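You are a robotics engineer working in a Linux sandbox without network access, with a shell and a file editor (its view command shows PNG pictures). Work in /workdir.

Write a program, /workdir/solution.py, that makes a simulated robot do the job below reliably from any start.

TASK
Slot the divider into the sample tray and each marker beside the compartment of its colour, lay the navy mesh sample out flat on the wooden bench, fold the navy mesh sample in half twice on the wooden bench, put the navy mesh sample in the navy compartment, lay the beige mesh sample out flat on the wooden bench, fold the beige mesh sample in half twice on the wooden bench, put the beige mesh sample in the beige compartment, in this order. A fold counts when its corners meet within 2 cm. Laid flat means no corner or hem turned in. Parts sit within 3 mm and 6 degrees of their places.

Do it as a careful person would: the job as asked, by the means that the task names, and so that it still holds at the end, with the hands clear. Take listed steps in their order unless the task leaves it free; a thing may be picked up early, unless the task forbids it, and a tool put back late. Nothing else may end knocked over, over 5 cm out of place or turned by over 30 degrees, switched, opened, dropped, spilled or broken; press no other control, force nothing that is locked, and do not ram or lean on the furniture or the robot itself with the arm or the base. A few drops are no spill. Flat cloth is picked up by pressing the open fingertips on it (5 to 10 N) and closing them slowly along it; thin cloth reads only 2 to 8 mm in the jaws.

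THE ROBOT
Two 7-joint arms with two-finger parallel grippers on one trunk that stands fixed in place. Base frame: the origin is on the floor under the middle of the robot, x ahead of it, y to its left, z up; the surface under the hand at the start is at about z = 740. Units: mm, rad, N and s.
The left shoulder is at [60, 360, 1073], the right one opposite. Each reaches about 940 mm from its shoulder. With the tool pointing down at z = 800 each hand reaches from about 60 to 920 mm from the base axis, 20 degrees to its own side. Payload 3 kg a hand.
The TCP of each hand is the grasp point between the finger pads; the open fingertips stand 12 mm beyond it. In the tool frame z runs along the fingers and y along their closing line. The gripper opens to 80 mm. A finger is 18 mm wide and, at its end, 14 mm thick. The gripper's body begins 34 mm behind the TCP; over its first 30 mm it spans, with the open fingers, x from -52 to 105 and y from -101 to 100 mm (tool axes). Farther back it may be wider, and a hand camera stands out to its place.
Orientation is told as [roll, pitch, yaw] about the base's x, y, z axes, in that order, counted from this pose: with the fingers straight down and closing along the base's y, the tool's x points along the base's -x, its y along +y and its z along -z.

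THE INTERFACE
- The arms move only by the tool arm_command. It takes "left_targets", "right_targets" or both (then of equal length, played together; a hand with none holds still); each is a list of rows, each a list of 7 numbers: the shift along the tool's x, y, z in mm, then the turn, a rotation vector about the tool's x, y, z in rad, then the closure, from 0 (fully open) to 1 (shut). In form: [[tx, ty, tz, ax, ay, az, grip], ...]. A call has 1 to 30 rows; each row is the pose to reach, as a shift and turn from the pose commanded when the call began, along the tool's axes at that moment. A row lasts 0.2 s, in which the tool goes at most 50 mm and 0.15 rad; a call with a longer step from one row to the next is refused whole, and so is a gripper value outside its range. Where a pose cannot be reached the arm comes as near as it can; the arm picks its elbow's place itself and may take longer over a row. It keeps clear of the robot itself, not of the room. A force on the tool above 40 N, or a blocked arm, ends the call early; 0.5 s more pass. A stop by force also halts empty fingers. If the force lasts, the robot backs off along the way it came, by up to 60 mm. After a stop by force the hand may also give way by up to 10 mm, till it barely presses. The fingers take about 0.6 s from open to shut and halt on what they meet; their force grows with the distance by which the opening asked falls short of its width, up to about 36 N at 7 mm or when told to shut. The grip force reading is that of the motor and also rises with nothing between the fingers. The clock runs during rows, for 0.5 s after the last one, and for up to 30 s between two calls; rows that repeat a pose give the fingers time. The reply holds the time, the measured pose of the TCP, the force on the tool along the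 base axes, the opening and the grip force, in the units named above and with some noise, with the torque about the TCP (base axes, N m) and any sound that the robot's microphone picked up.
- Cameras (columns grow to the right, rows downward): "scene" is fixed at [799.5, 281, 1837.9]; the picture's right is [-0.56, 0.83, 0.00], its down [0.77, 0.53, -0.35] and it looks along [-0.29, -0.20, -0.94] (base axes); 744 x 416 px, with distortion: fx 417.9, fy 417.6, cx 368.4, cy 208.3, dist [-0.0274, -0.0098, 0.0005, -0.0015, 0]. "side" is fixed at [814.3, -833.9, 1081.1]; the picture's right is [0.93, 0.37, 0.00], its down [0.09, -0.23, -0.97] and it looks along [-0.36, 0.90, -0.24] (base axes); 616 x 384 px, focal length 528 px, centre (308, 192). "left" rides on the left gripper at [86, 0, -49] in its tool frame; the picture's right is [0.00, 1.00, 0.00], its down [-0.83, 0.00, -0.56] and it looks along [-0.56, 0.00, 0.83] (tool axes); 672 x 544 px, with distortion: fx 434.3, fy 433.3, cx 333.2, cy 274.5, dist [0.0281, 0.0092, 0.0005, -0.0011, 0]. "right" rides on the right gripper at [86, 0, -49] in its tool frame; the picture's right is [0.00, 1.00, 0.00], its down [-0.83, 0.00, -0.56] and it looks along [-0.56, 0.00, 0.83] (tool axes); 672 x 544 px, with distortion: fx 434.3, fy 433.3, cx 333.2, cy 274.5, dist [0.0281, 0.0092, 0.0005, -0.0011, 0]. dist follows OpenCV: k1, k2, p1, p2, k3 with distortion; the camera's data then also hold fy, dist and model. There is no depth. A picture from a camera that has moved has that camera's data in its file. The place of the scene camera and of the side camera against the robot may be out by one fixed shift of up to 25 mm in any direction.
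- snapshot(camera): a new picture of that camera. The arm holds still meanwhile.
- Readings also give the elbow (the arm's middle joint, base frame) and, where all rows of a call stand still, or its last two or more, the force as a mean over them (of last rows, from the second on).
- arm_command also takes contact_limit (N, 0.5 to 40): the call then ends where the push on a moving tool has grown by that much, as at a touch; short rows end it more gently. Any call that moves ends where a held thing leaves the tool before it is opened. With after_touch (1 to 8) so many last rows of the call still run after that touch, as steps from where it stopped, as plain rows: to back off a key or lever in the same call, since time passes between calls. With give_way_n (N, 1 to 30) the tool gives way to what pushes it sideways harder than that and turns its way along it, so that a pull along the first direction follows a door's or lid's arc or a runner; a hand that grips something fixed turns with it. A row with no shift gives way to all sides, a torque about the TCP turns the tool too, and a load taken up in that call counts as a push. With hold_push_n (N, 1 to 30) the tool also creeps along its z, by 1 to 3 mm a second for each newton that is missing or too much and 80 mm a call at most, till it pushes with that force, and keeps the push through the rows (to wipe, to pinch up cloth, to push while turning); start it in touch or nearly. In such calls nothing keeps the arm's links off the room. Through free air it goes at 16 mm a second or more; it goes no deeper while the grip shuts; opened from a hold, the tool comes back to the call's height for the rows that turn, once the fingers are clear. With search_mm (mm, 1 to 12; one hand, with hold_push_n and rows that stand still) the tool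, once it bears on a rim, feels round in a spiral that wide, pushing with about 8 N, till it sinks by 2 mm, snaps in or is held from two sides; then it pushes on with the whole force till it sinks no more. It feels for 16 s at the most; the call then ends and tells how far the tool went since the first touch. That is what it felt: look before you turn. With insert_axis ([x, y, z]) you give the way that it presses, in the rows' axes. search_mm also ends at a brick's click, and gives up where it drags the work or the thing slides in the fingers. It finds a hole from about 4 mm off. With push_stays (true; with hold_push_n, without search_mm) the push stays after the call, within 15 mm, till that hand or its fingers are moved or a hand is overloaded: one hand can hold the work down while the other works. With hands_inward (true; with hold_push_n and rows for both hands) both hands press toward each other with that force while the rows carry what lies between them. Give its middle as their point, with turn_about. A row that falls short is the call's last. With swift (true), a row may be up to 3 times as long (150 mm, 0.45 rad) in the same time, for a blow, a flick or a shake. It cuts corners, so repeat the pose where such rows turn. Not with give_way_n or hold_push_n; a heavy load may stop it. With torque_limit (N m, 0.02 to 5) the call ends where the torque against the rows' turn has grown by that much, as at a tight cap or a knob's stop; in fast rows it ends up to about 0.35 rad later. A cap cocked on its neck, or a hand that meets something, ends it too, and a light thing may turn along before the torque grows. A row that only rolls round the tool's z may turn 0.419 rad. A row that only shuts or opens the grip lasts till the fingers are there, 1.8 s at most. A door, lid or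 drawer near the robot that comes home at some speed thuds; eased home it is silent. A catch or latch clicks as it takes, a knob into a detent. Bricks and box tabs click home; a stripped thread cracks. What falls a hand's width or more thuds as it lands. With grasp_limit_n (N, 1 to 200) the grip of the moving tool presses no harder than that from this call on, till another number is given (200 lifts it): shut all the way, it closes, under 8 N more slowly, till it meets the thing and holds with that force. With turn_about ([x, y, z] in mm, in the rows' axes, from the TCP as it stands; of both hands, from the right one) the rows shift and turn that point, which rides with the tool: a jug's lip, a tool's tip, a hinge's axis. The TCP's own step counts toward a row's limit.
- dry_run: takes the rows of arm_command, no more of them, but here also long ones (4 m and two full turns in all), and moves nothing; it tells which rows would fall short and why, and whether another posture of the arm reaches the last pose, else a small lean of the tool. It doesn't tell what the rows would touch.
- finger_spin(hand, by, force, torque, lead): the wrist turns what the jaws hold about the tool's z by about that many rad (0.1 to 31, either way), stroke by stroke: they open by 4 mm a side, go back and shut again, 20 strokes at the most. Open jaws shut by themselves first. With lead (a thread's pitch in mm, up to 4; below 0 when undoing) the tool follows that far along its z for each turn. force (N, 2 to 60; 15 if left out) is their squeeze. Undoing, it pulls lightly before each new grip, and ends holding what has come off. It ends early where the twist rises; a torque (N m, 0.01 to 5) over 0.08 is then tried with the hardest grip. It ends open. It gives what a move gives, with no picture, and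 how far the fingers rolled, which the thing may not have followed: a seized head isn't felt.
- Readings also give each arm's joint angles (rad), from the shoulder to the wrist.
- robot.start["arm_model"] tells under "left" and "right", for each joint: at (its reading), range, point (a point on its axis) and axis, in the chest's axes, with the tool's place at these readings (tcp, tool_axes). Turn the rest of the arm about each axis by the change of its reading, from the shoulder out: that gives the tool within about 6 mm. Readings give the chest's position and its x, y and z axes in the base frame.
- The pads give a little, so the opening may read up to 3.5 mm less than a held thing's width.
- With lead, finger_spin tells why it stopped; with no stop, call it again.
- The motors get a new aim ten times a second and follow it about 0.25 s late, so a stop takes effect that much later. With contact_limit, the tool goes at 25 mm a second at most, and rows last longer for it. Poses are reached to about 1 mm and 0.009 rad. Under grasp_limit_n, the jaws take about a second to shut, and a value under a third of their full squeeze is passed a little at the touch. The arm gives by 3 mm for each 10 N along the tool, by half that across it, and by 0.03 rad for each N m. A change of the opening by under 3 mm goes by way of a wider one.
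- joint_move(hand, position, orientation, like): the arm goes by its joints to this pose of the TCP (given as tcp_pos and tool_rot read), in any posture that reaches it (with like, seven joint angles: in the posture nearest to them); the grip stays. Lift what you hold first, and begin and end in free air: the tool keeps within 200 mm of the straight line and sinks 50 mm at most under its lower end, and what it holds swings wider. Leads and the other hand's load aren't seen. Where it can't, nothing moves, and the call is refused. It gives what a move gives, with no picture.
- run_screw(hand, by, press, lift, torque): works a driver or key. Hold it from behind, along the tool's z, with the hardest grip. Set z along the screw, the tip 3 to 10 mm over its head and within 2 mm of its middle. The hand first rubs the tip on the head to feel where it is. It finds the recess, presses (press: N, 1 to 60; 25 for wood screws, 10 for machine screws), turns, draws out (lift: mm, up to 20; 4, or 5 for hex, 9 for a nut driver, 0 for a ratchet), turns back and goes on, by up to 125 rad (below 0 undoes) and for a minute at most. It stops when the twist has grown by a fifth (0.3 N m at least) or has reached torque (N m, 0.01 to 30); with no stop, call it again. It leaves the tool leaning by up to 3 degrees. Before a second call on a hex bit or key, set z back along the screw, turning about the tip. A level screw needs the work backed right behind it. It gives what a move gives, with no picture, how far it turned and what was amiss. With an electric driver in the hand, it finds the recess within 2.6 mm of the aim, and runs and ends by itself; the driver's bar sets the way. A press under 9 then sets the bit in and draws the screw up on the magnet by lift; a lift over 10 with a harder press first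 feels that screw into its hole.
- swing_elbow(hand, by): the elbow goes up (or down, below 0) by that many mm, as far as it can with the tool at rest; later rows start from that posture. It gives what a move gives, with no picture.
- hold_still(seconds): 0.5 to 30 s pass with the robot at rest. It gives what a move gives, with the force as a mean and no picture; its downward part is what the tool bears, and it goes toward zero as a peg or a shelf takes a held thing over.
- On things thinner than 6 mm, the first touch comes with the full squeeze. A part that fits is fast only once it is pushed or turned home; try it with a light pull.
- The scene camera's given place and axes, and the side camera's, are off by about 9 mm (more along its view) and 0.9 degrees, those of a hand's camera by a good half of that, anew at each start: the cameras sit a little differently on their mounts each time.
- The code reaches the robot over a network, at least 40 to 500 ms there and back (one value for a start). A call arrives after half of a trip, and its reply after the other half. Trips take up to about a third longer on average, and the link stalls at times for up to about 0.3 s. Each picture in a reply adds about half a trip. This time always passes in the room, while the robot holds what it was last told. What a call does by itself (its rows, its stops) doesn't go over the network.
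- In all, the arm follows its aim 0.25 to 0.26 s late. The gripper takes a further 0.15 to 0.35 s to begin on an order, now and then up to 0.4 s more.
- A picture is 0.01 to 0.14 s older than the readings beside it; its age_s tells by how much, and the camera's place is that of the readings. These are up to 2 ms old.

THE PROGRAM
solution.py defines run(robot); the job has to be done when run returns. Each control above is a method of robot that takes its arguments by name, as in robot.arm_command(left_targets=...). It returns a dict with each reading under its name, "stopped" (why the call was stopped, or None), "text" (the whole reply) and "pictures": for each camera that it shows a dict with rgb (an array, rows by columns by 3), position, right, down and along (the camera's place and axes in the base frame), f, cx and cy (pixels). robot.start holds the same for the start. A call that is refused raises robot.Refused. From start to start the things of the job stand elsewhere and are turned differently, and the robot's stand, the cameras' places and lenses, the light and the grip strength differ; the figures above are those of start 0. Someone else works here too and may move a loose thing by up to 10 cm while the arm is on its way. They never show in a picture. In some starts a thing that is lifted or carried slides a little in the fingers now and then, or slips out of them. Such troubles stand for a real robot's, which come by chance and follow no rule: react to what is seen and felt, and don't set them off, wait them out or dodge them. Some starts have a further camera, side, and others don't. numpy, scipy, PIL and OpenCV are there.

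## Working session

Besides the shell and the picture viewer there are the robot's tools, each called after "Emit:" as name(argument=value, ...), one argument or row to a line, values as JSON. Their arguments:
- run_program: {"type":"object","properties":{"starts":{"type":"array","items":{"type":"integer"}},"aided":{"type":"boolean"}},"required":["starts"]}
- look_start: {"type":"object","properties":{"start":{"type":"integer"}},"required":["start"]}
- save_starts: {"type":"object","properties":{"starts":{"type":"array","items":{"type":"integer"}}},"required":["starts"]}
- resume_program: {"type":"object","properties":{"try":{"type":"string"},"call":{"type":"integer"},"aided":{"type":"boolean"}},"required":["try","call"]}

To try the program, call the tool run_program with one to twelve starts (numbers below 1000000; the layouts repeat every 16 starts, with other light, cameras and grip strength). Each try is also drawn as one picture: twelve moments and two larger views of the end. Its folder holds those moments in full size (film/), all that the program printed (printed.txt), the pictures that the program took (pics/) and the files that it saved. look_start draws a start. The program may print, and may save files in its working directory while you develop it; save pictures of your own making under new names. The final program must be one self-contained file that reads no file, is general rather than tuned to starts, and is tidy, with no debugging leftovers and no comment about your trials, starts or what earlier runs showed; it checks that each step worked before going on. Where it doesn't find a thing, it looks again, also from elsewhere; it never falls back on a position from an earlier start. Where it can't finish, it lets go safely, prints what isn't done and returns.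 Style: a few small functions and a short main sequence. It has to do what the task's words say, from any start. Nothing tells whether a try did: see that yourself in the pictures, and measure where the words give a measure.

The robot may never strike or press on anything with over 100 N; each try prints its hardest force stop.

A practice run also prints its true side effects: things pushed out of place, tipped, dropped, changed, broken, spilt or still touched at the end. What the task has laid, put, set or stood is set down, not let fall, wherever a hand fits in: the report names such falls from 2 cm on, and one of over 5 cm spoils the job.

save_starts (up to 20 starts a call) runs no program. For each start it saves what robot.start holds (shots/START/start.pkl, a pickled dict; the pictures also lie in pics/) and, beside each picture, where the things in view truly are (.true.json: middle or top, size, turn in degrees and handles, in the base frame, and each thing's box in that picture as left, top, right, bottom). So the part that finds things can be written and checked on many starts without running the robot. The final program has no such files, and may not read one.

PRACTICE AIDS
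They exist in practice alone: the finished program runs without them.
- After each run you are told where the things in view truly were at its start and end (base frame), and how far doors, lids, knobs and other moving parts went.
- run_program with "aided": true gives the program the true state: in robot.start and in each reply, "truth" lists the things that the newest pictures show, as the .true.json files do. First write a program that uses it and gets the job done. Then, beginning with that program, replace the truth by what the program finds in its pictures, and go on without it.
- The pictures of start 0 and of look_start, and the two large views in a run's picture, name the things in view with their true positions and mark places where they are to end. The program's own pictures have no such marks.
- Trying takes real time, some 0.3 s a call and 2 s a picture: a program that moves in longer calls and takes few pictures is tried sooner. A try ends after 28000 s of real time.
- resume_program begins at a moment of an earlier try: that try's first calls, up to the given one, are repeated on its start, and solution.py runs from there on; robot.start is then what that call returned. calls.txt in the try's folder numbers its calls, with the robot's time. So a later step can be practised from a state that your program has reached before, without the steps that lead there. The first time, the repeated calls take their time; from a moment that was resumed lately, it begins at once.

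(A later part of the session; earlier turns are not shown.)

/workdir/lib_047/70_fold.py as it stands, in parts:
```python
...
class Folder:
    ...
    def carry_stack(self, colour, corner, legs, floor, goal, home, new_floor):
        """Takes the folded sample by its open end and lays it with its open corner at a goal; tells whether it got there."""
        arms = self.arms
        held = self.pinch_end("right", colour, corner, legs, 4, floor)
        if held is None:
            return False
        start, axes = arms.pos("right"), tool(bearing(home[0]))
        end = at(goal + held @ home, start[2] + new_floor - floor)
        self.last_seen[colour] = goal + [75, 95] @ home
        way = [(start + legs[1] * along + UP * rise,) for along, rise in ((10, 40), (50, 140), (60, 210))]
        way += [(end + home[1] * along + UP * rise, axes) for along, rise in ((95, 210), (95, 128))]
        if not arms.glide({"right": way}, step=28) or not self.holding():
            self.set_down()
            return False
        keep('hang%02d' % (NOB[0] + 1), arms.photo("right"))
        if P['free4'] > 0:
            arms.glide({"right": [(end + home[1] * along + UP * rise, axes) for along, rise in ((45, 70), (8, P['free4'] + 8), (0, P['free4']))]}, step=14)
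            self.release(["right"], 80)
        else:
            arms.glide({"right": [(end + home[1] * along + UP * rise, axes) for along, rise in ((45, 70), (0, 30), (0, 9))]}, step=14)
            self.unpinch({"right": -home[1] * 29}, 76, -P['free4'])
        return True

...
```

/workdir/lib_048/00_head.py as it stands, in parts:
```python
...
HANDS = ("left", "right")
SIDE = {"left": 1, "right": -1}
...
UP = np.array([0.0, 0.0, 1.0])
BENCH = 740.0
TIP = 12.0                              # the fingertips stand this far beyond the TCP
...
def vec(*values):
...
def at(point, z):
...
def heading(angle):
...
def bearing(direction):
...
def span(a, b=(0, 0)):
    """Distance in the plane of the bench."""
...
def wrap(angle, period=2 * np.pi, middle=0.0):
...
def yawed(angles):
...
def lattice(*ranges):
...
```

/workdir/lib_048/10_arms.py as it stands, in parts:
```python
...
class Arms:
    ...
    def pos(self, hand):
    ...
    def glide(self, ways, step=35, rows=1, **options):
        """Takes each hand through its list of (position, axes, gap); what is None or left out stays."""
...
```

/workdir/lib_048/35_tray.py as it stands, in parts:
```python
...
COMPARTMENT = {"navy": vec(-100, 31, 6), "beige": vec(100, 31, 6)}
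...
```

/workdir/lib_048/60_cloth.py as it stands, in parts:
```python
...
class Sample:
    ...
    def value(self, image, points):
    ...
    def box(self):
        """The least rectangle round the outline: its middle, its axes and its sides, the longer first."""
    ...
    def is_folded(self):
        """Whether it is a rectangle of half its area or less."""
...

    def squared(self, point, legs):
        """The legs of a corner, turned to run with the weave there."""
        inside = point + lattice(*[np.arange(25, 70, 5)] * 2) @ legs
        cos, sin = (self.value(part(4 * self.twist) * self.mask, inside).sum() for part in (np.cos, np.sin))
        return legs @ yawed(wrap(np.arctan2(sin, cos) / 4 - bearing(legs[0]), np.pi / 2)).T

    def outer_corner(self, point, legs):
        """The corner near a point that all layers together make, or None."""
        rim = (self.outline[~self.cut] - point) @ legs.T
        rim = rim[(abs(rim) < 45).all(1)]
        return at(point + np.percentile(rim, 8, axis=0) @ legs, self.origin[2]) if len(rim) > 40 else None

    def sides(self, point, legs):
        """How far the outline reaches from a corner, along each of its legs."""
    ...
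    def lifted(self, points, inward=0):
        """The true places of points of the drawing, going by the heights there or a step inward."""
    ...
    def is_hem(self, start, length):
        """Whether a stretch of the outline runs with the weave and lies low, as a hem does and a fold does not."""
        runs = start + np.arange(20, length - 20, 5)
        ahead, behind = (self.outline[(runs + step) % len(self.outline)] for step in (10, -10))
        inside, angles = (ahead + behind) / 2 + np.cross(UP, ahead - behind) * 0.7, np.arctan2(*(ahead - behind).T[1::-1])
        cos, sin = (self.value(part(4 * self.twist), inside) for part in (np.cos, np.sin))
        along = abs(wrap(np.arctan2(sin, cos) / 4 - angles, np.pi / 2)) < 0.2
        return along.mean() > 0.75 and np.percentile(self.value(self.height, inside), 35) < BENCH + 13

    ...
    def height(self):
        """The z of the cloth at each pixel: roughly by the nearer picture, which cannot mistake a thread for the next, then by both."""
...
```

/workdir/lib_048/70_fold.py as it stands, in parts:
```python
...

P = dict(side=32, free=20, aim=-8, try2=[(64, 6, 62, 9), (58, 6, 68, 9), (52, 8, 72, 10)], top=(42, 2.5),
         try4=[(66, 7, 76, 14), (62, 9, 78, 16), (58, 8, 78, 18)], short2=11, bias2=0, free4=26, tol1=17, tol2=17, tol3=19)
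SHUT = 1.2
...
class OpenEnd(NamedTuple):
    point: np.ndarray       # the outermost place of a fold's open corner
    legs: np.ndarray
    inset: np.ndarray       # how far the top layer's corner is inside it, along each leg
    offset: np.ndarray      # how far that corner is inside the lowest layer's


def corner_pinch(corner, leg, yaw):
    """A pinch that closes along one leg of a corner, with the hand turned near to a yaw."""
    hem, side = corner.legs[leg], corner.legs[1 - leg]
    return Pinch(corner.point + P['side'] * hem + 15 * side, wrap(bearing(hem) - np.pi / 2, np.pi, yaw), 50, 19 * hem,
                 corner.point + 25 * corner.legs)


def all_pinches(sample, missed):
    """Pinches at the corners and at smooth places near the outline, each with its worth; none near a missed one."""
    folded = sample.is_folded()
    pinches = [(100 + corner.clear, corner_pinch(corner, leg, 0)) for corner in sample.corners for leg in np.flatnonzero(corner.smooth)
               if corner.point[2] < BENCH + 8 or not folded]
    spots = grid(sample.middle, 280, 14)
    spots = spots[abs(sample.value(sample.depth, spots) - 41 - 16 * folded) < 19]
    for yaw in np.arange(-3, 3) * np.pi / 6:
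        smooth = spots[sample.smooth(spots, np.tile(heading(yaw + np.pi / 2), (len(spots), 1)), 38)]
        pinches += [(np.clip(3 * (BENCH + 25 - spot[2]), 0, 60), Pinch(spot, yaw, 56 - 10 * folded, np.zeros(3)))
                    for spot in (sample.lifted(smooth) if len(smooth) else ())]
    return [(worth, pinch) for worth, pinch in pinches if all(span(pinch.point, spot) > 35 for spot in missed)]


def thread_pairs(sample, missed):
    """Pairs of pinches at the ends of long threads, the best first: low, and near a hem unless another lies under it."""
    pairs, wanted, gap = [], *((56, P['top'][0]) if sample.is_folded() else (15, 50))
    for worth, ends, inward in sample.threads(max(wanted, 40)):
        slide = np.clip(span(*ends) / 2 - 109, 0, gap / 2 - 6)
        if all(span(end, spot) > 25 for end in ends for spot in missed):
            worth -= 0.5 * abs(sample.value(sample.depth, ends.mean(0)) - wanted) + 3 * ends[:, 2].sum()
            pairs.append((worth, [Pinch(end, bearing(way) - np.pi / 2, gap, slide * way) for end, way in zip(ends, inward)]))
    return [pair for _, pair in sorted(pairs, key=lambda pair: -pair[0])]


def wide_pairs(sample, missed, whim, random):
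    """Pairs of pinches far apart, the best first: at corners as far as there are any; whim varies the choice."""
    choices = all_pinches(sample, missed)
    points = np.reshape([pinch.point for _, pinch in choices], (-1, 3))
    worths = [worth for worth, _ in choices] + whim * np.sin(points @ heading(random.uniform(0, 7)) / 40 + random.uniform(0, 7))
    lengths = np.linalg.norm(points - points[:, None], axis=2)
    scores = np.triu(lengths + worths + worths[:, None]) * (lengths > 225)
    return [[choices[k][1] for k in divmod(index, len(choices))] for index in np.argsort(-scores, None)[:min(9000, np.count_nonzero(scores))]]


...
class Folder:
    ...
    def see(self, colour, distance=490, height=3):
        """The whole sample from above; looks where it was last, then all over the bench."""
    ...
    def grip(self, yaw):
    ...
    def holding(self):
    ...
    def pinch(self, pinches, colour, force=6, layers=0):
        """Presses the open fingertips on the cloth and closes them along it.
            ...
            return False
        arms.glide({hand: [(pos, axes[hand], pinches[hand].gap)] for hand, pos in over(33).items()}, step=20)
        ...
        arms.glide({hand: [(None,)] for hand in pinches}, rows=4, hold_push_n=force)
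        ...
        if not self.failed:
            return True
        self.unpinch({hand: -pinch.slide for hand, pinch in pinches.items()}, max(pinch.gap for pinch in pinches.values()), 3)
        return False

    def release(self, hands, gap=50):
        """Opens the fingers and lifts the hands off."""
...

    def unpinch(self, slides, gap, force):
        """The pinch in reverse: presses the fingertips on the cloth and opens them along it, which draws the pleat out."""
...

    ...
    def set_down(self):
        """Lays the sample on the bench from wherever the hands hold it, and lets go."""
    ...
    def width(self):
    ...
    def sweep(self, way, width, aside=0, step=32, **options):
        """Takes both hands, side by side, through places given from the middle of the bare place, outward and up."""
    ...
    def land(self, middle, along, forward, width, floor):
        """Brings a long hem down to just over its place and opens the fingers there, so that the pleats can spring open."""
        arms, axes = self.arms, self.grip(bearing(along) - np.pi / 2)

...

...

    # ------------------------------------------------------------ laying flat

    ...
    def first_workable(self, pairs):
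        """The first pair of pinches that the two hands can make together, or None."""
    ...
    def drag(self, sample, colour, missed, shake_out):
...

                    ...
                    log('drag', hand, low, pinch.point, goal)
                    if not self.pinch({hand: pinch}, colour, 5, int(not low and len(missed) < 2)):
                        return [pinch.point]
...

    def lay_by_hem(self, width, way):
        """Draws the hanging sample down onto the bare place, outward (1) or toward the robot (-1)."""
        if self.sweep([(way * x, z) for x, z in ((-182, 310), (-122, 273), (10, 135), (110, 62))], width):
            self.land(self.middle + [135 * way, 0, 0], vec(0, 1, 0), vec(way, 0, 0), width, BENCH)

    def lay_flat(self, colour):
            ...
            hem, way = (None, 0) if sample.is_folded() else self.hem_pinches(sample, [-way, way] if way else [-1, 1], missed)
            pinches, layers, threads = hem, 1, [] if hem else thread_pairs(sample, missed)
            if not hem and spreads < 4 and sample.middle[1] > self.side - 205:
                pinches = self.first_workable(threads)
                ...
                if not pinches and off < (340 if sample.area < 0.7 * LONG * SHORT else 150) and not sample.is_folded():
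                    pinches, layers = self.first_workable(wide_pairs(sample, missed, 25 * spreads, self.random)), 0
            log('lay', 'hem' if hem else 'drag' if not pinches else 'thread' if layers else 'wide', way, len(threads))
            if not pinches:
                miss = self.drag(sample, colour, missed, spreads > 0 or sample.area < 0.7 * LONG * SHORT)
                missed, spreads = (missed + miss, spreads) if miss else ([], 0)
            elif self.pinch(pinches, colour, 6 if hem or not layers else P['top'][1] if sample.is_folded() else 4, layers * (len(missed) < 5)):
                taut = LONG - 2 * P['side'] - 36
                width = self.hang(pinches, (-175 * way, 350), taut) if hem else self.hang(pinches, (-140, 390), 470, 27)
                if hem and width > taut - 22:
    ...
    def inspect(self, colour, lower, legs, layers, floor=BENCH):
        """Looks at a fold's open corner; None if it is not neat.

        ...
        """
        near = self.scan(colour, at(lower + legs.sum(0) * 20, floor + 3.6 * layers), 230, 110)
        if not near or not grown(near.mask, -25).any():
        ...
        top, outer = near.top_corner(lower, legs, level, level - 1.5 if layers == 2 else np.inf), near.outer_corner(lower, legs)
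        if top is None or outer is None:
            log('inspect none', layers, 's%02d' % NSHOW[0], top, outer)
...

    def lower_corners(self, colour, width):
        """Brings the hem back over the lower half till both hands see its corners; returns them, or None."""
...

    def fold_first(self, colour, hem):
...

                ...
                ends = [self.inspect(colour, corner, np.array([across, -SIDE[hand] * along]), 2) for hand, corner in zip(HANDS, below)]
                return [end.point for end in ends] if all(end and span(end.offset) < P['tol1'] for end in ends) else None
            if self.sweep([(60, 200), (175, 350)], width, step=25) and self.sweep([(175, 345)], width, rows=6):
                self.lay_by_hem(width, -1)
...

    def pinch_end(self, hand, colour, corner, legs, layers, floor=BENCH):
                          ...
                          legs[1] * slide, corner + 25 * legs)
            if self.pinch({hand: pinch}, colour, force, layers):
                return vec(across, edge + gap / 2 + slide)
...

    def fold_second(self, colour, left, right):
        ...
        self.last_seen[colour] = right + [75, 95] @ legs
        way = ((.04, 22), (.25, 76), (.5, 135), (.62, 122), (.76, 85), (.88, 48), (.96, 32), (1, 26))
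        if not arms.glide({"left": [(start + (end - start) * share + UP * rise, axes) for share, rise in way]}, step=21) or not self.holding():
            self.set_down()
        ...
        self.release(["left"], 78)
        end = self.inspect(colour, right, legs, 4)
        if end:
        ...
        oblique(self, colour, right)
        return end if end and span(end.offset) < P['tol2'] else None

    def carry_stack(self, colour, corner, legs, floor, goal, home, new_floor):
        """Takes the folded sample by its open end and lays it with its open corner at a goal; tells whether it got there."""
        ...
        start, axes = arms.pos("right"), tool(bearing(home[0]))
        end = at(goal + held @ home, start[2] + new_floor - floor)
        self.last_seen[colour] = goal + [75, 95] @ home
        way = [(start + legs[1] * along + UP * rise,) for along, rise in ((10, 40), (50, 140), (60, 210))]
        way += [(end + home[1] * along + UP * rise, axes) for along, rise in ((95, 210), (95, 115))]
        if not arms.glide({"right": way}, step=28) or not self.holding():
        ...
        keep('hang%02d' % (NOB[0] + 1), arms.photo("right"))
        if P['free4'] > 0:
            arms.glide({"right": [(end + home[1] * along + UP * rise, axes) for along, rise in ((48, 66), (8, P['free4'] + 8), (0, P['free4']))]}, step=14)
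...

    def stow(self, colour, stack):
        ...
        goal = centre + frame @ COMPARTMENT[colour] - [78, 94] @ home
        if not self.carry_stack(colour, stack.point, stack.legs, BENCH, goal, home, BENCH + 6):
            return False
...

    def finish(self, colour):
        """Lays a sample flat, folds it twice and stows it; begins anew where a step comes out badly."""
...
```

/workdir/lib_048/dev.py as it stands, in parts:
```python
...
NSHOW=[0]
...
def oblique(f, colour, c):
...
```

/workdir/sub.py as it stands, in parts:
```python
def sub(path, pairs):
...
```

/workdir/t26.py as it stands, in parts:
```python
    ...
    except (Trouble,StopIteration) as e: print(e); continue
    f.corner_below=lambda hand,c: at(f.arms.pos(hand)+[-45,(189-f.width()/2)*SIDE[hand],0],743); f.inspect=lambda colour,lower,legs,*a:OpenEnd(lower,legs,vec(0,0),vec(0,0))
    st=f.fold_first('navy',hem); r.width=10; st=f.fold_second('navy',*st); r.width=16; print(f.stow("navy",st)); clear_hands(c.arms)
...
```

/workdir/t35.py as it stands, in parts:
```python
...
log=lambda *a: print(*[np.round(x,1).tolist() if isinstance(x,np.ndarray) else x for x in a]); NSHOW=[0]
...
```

```bash
cd /workdir; python3 - <<'E'
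from sub import sub
sub('lib/70_fold.py', [
("P = dict(", "SHUT =", '''P = dict(side=32, free=36, aim=-7, try2=[(64, 12, 62, 9), (58, 14, 66, 10), (52, 12, 72, 10)], top=(42, 2.5),
         try4=[(66, 13, 76, 14), (62, 16, 78, 16), (58, 12, 78, 18)], short2=12, bias2=0, free4=32, tol1=17, tol2=17, tol3=19)
'''),
("    offset: np.ndarray ", "\n\n\ndef corner_pinch", '''    offset: np.ndarray      # how far that corner is inside the lowest layer's
    humped: bool

    def meets(self, within):
        return not self.humped and span(self.offset) < within'''),
("    return [(worth, pinch) for worth, pinch in pinches if all(", "\n\n\ndef thread_pairs", '''    return [(worth, pinch) for worth, pinch in pinches if sum(span(pinch.point, spot) < 35 for spot in missed) < 1 + (worth > 100)]'''),
("def thread_pairs(sample, missed):", "    for worth, ends", '''def thread_pairs(sample, missed, gap):
    """Pairs of pinches at the ends of long threads, the best first: low, and near a hem unless another lies under it."""
    pairs, wanted = [], 56 if sample.is_folded() else 15
'''),
('''    """Pairs of pinches far apart, the best first''', "    return [[choices", '''    """Pairs of pinches far apart, the best first: at corners and in line with the weave; whim varies the choice."""
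    choices = all_pinches(sample, missed)
    points = np.reshape([pinch.point for _, pinch in choices], (-1, 3))
    worths = [worth for worth, _ in choices] + whim * np.sin(points @ heading(random.uniform(0, 7)) / 40 + random.uniform(0, 7))
    ways = (points - points[:, None]).T
    lengths, in_line = np.hypot(*ways[:2]), np.cos(4 * (bearing(ways) - sample.twist_at(points)))
    scores = np.triu(np.minimum(lengths, 340) + worths + worths[:, None] + 25 * (in_line + in_line.T)) * (lengths > 225)
'''),
("    def unpinch(self", None, '''    def let_spring(self, outward, floor):
        """Opens the fingers so that the pleats spring out; one that stays standing is taken up and let go again."""
        arms = self.arms
        starts = {hand: arms.pos(hand) + 20 * way for hand, way in outward.items()}
        for _ in range(4):
            arms.glide({hand: [(None, None, 76)] for hand in starts})
            arms.glide({hand: [(pos,), (at(pos, floor + TIP + 15),), (None, None, SHUT)] for hand, pos in starts.items()}, step=25, rows=3)
            standing = self.holding()
            log('spring', [arms.width(hand) for hand in starts])
            arms.glide({hand: [(at(pos - 4 * outward[hand], floor + TIP + 42),)] for hand, pos in starts.items()}, step=12)
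            if not standing:
                break
        self.release(starts, 76)

    def unpinch(self'''),
('''        """Brings a long hem down to just over''', "    # ------------------------------------------------------------ laying flat", '''        """Brings a long hem down to just over its place and lets it go there."""
        axes, h = self.grip(bearing(along) - np.pi / 2), P['free']

        def pose(hand, height, short):
            return at(middle + along * SIDE[hand] * width / 2 - forward * (short + 0.43 * (h - 20)), floor + height) - axes[:, 2] * TIP, axes

        self.arms.glide({hand: [pose(hand, *step) for step in ((h + 20, 13), (h + 3, 2), (h, 0))] for hand in HANDS}, step=8)
        self.let_spring({hand: along * SIDE[hand] for hand in HANDS}, floor)

'''),
("self.pinch({hand: pinch}, colour, 5, int(", None, "self.pinch({hand: pinch}, colour, 3.5 if sample.is_folded() and len(missed) < 2 else 6, int("),
("        if self.sweep([(way * x, z) for x, z in ((-182, 310)", "            self.land(", '''        if self.sweep([(way * x, z) for x, z in ((-187, 292), (-130, 272), (-75, 245), (20, 152), (105, 75))], width, step=24):
'''),
("            pinches, layers, threads = hem, 1,", "            if not hem and spreads", '''            gap, force, layers = (50, 6, 1) if hem else (*P['top'], 1) if sample.is_folded() else (58, 6, 0) if missed else (50, 4, 1)
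            pinches, threads, kind = hem, [] if hem else thread_pairs(sample, missed, gap), 'hem' if hem else 'thread'
'''),
("                    pinches, layers = self.first_workable(wide_pairs(sample, missed, 25 * spreads, self.random)), 0", "            if not pinches:\n", '''                    pinches, force, layers, kind = self.first_workable(wide_pairs(sample, missed, 25 * spreads, self.random)), 6, 0, 'wide'
            log('lay', kind if pinches else 'drag', way, len(threads))
'''),
("colour, 6 if hem or not layers else P['top'][1] if sample.is_folded() else 4, layers", None, "colour, force, layers"),
("(-175 * way, 350)", None, "(-185 * way, 350)"),
("[(60, 200), (175, 350)], width, step=25) and self.sweep([(175, 345)]", None, "[(60, 200), (185, 350)], width, step=25) and self.sweep([(185, 345)]"),
('''        """Looks at a fold's open corner; None''', "        near = self.scan", '''        """Looks at a fold's open corner; None if there is none.

        Where the top layer hides the lowest, it goes by where that was seen before.
        """
'''),
("        if top is None or outer is None:", "    def lower_corners", '''        if outer is None:
            return None
        outer = near.lifted(outer, 5 * legs.sum(0))
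        top = outer + 45 * legs.sum(0) if top is None else top - 3 * legs.sum(0)
        beyond, expected = (top - outer) @ legs.T, (top - lower) @ legs.T
        hump = near.value(near.height, outer + lattice(*[np.arange(10, 96 - 10 * layers, 4)] * 2) @ legs).max() - level
        log('inspect', layers, 's%02d' % NSHOW[0], 'beyond', beyond.round(), 'exp', expected.round(), 'hump', round(hump), 'z', round(top[2] - floor), round(level - floor),
            'turn', round(np.degrees(bearing(legs[0]))))
        return OpenEnd(outer, legs, beyond, np.where(beyond > 3, beyond, np.minimum(beyond, expected)), hump > 15)

'''),
("all(end and span(end.offset) < P['tol1'] for", None, "all(end and end.meets(P['tol1']) for"),
("        if not arms.glide({\"left\": [(start + (end", "        end = self.inspect(colour, right", '''        way = [(start + (end - start) * share + UP * rise, axes) for share, rise in way]
        if not arms.glide({"left": way}, step=21) or arms.width("left") < 7:
            log('SLIPPED', arms.width("left"))
            if self.holding() and arms.glide({"left": way[-2::-1]}, step=25):
                self.release(["left"], 78)
            self.set_down()
            return None
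        self.let_spring({"left": -along}, BENCH + 8)
'''),
("(.96, 32), (1, 26))", None, "(.96, 34), (1, 28))"),
("return end if end and span(end.offset) < P['tol2'] else None", None, "return end if end and end.meets(P['tol2']) else None"),
("        end = at(goal + held @ home, start[2] + new_floor - floor)", None, "        end = at(goal + (held + [0, 0.5 * (P['free4'] - 26)]) @ home, start[2] + new_floor - floor)"),
("((95, 210), (95, 115))", None, "((85, 210), (85, 112))"),
("        if P['free4'] > 0:", "        return True\n\n    def stow", '''        arms.glide({"right": [(end + home[1] * along + UP * rise, axes) for along, rise in ((45, 70), (8, P['free4'] + 8), (0, P['free4']))]}, step=14)
        self.release(["right"], 80)
'''),
("        if not self.carry_stack(colour, stack.point", "    def finish", '''        for floor in (BENCH, BENCH + 6, BENCH + 6):
            if not self.carry_stack(colour, stack.point, stack.legs, floor, goal, home, BENCH + 6):
                return False
            sample = self.see(colour, 330, 19)
            inside = abs((sample.lifted(sample.outline[::10]) - centre) @ frame - COMPARTMENT[colour])[:, :2].max(0)
            stack = self.inspect(colour, goal, home, 4, BENCH + 6)
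            log('stowed', inside, np.percentile(sample.height[sample.mask], [20, 50, 99]) - BENCH, stack and (stack.point - goal) @ home.T,
                'sides', stack and sample.sides(stack.point, stack.legs), 'box', vec(*sample.box()[3:]))
            oblique(self, colour, goal)
            if not stack:
                return False
            if not stack.humped and span(stack.inset) < P['tol3'] and (inside < [100, 120]).all():
                return True
        return False

'''),
])
sub('lib/60_cloth.py', [
("    def squared(self", "    def outer_corner", '''    def twist_at(self, points):
        """The direction of the weave at these points, up to a quarter turn."""
        return np.arctan2(*(self.value(part(4 * self.twist), points) for part in (np.sin, np.cos))) / 4

    def squared(self, point, legs):
        """The legs of a corner, turned to run with the weave there."""
        turns = self.twist_at(point + lattice(*[np.arange(25, 70, 5)] * 2) @ legs) - bearing(legs[0])
        return legs @ yawed(np.median(wrap(turns, np.pi / 2))).T

'''),
("        cos, sin = (self.value(part(4 * self.twist), inside) for part in (np.cos, np.sin))\n        along = abs(wrap(np.arctan2(sin, cos) / 4 - angles", None, "        along = abs(wrap(self.twist_at(inside) - angles"),
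])
E
grep -n "def pinch_end" -A16 lib/70_fold.py; sed -i 's/OpenEnd(lower,legs,vec(0,0),vec(0,0))/OpenEnd(lower,legs,vec(0,0),vec(0,0),False)/' t26.py; python3 t26.py; python3 t35.py 2>&1 | grep start
```

```text
474:    def pinch_end(self, hand, colour, corner, legs, layers, floor=BENCH):
475-        """Pinches all layers at the open end of a folded sample; returns the TCP's place along the corner's legs, or None."""
476-        for across, edge, gap, force in P['try%d' % layers]:
477-            slide = gap / 2 - 2.2 * layers
478-            pinch = Pinch(at(corner + [across, edge + gap / 2] @ legs, floor + 3.6 * layers), wrap(bearing(legs[0]), np.pi), gap,
479-                          legs[1] * slide, corner + 25 * legs)
480-            if self.pinch({hand: pinch}, colour, force, layers):
481-                return vec(across, edge + gap / 2 + slide)
482-            end = self.inspect(colour, corner, legs, layers, floor)
483-            if not end or span(end.inset) > P['tol%d' % (layers // 2)] or span(end.point, corner) > 25:
484-                break
485-            corner = end.point
486-        return None
487-
488-    def fold_second(self, colour, left, right):
489-        """Lays the strip's left half over its right half; returns the open corner and its legs, or None if the corners do not meet."""
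490-        arms, along = self.arms, unit(left - right)
False
263 ['drag', 'thread', 'drag', 'drag', 'hem'] []
046_start314 inspect 4 s08 beyond [6.0, 7.0] exp [1.0, 3.0] hump 5 z 15 13 turn -1
046_start314 inspect 4 s10 beyond [7.0, 7.0] exp [4.0, -0.0] hump 8 z 14 15 turn 1
046_start314 inspect 4 s26 beyond [2.0, 8.0] exp [-3.0, -7.0] hump 2 z 14 13 turn 2
046_start314 inspect 4 s28 beyond [9.0, 7.0] exp [-3.0, 17.0] hump 37 z 39 15 turn -1
046_start322 inspect 4 s27 beyond [3.0, 18.0] exp [-9.0, 5.0] hump 4 z 15 13 turn -3
046_start322 inspect 4 s29 beyond [3.0, 18.0] exp [-2.0, -6.0] hump 4 z 13 15 turn 0
046_start323 inspect 4 s06 beyond [7.0, 5.0] exp [5.0, -12.0] hump 3 z 13 13 turn 1
046_start323 inspect 4 s08 beyond [3.0, 33.0] exp [-7.0, 27.0] hump 21 z 26 15 turn -3
047_start5 inspect 4 s04 beyond [2.0, 7.0] exp [-1.0, -9.0] hump 3 z 13 13 turn 1
047_start5 inspect 4 s05 beyond [45.0, 45.0] exp [50.0, 33.0] hump 7 z -6 14 turn 9
```

```bash
cd /workdir; ls; ls lib exp; wc -l lib/*; cat exp/f4.py
```

```text
calib.pkl
ci.py
drop.pkl
exp
fake.py
first.pkl
inh.py
insp045.pkl
kv.py
last.sh
lib
lib_033
lib_037
lib_045
lib_046
lib_047
lib_048
mk.sh
mont.py
ms.py
pics
pp.py
runs
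sd.py
shots
sm.sh
solution.py
sq.py
src
stack5.pkl
start0
state5.pkl
sub.py
sv.py
t0.py
t1.py
t10.py
t11.py
t12.py
t13.py
t14.py
t15.py
t16.py
t17.py
t18.py
t19.py
t2.py
t20.py
t21.py
t22.py
t23.py
t24.py
t25.py
t26.py
t27.py
t28.py
t29.py
t3.py
t30.py
t31.py
t32.py
t33.py
t34.py
t35.py
t36.py
t37.py
t4.py
t5.py
t6.py
t7.py
t8.py
t9.py
t_tray.py
v
exp:
boot.py
c1.py
c2.py
e1.py
e2.py
e3.py
e4.py
e5.py
e6.py
e7.py
e8.py
f1.py
f2.py
f3.py
f4.py
g0.py
g1.py
g2.py
g3.py
g3lib.py
g4.py
g5.py
g6.py
g7.py
g8.py
i1.py
i2.py
lay.py
old70.txt
p1.py
p2.py
r1.py
s1.py
xlib.py

lib:
00_head.py
10_arms.py
20_view.py
30_rigid.py
35_tray.py
36_parts.py
40_grasp.py
50_cell.py
60_cloth.py
70_fold.py
80_main.py
dev.py
    85 lib/00_head.py
   168 lib/10_arms.py
   110 lib/20_view.py
   105 lib/30_rigid.py
    34 lib/35_tray.py
   138 lib/36_parts.py
    79 lib/40_grasp.py
   313 lib/50_cell.py
   252 lib/60_cloth.py
   567 lib/70_fold.py
    31 lib/80_main.py
    55 lib/dev.py
  1937 total
job = run
@guarded
def run(robot):
    global LIMIT; LIMIT = 4200
    k = startno()
    P.update(tol1=19, tol2=22, tol3=25, free4=[26, 17][k % 2])
    log('P', P['free4'])
    job(robot); log('DONE', time.time() - robot.t0)
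```

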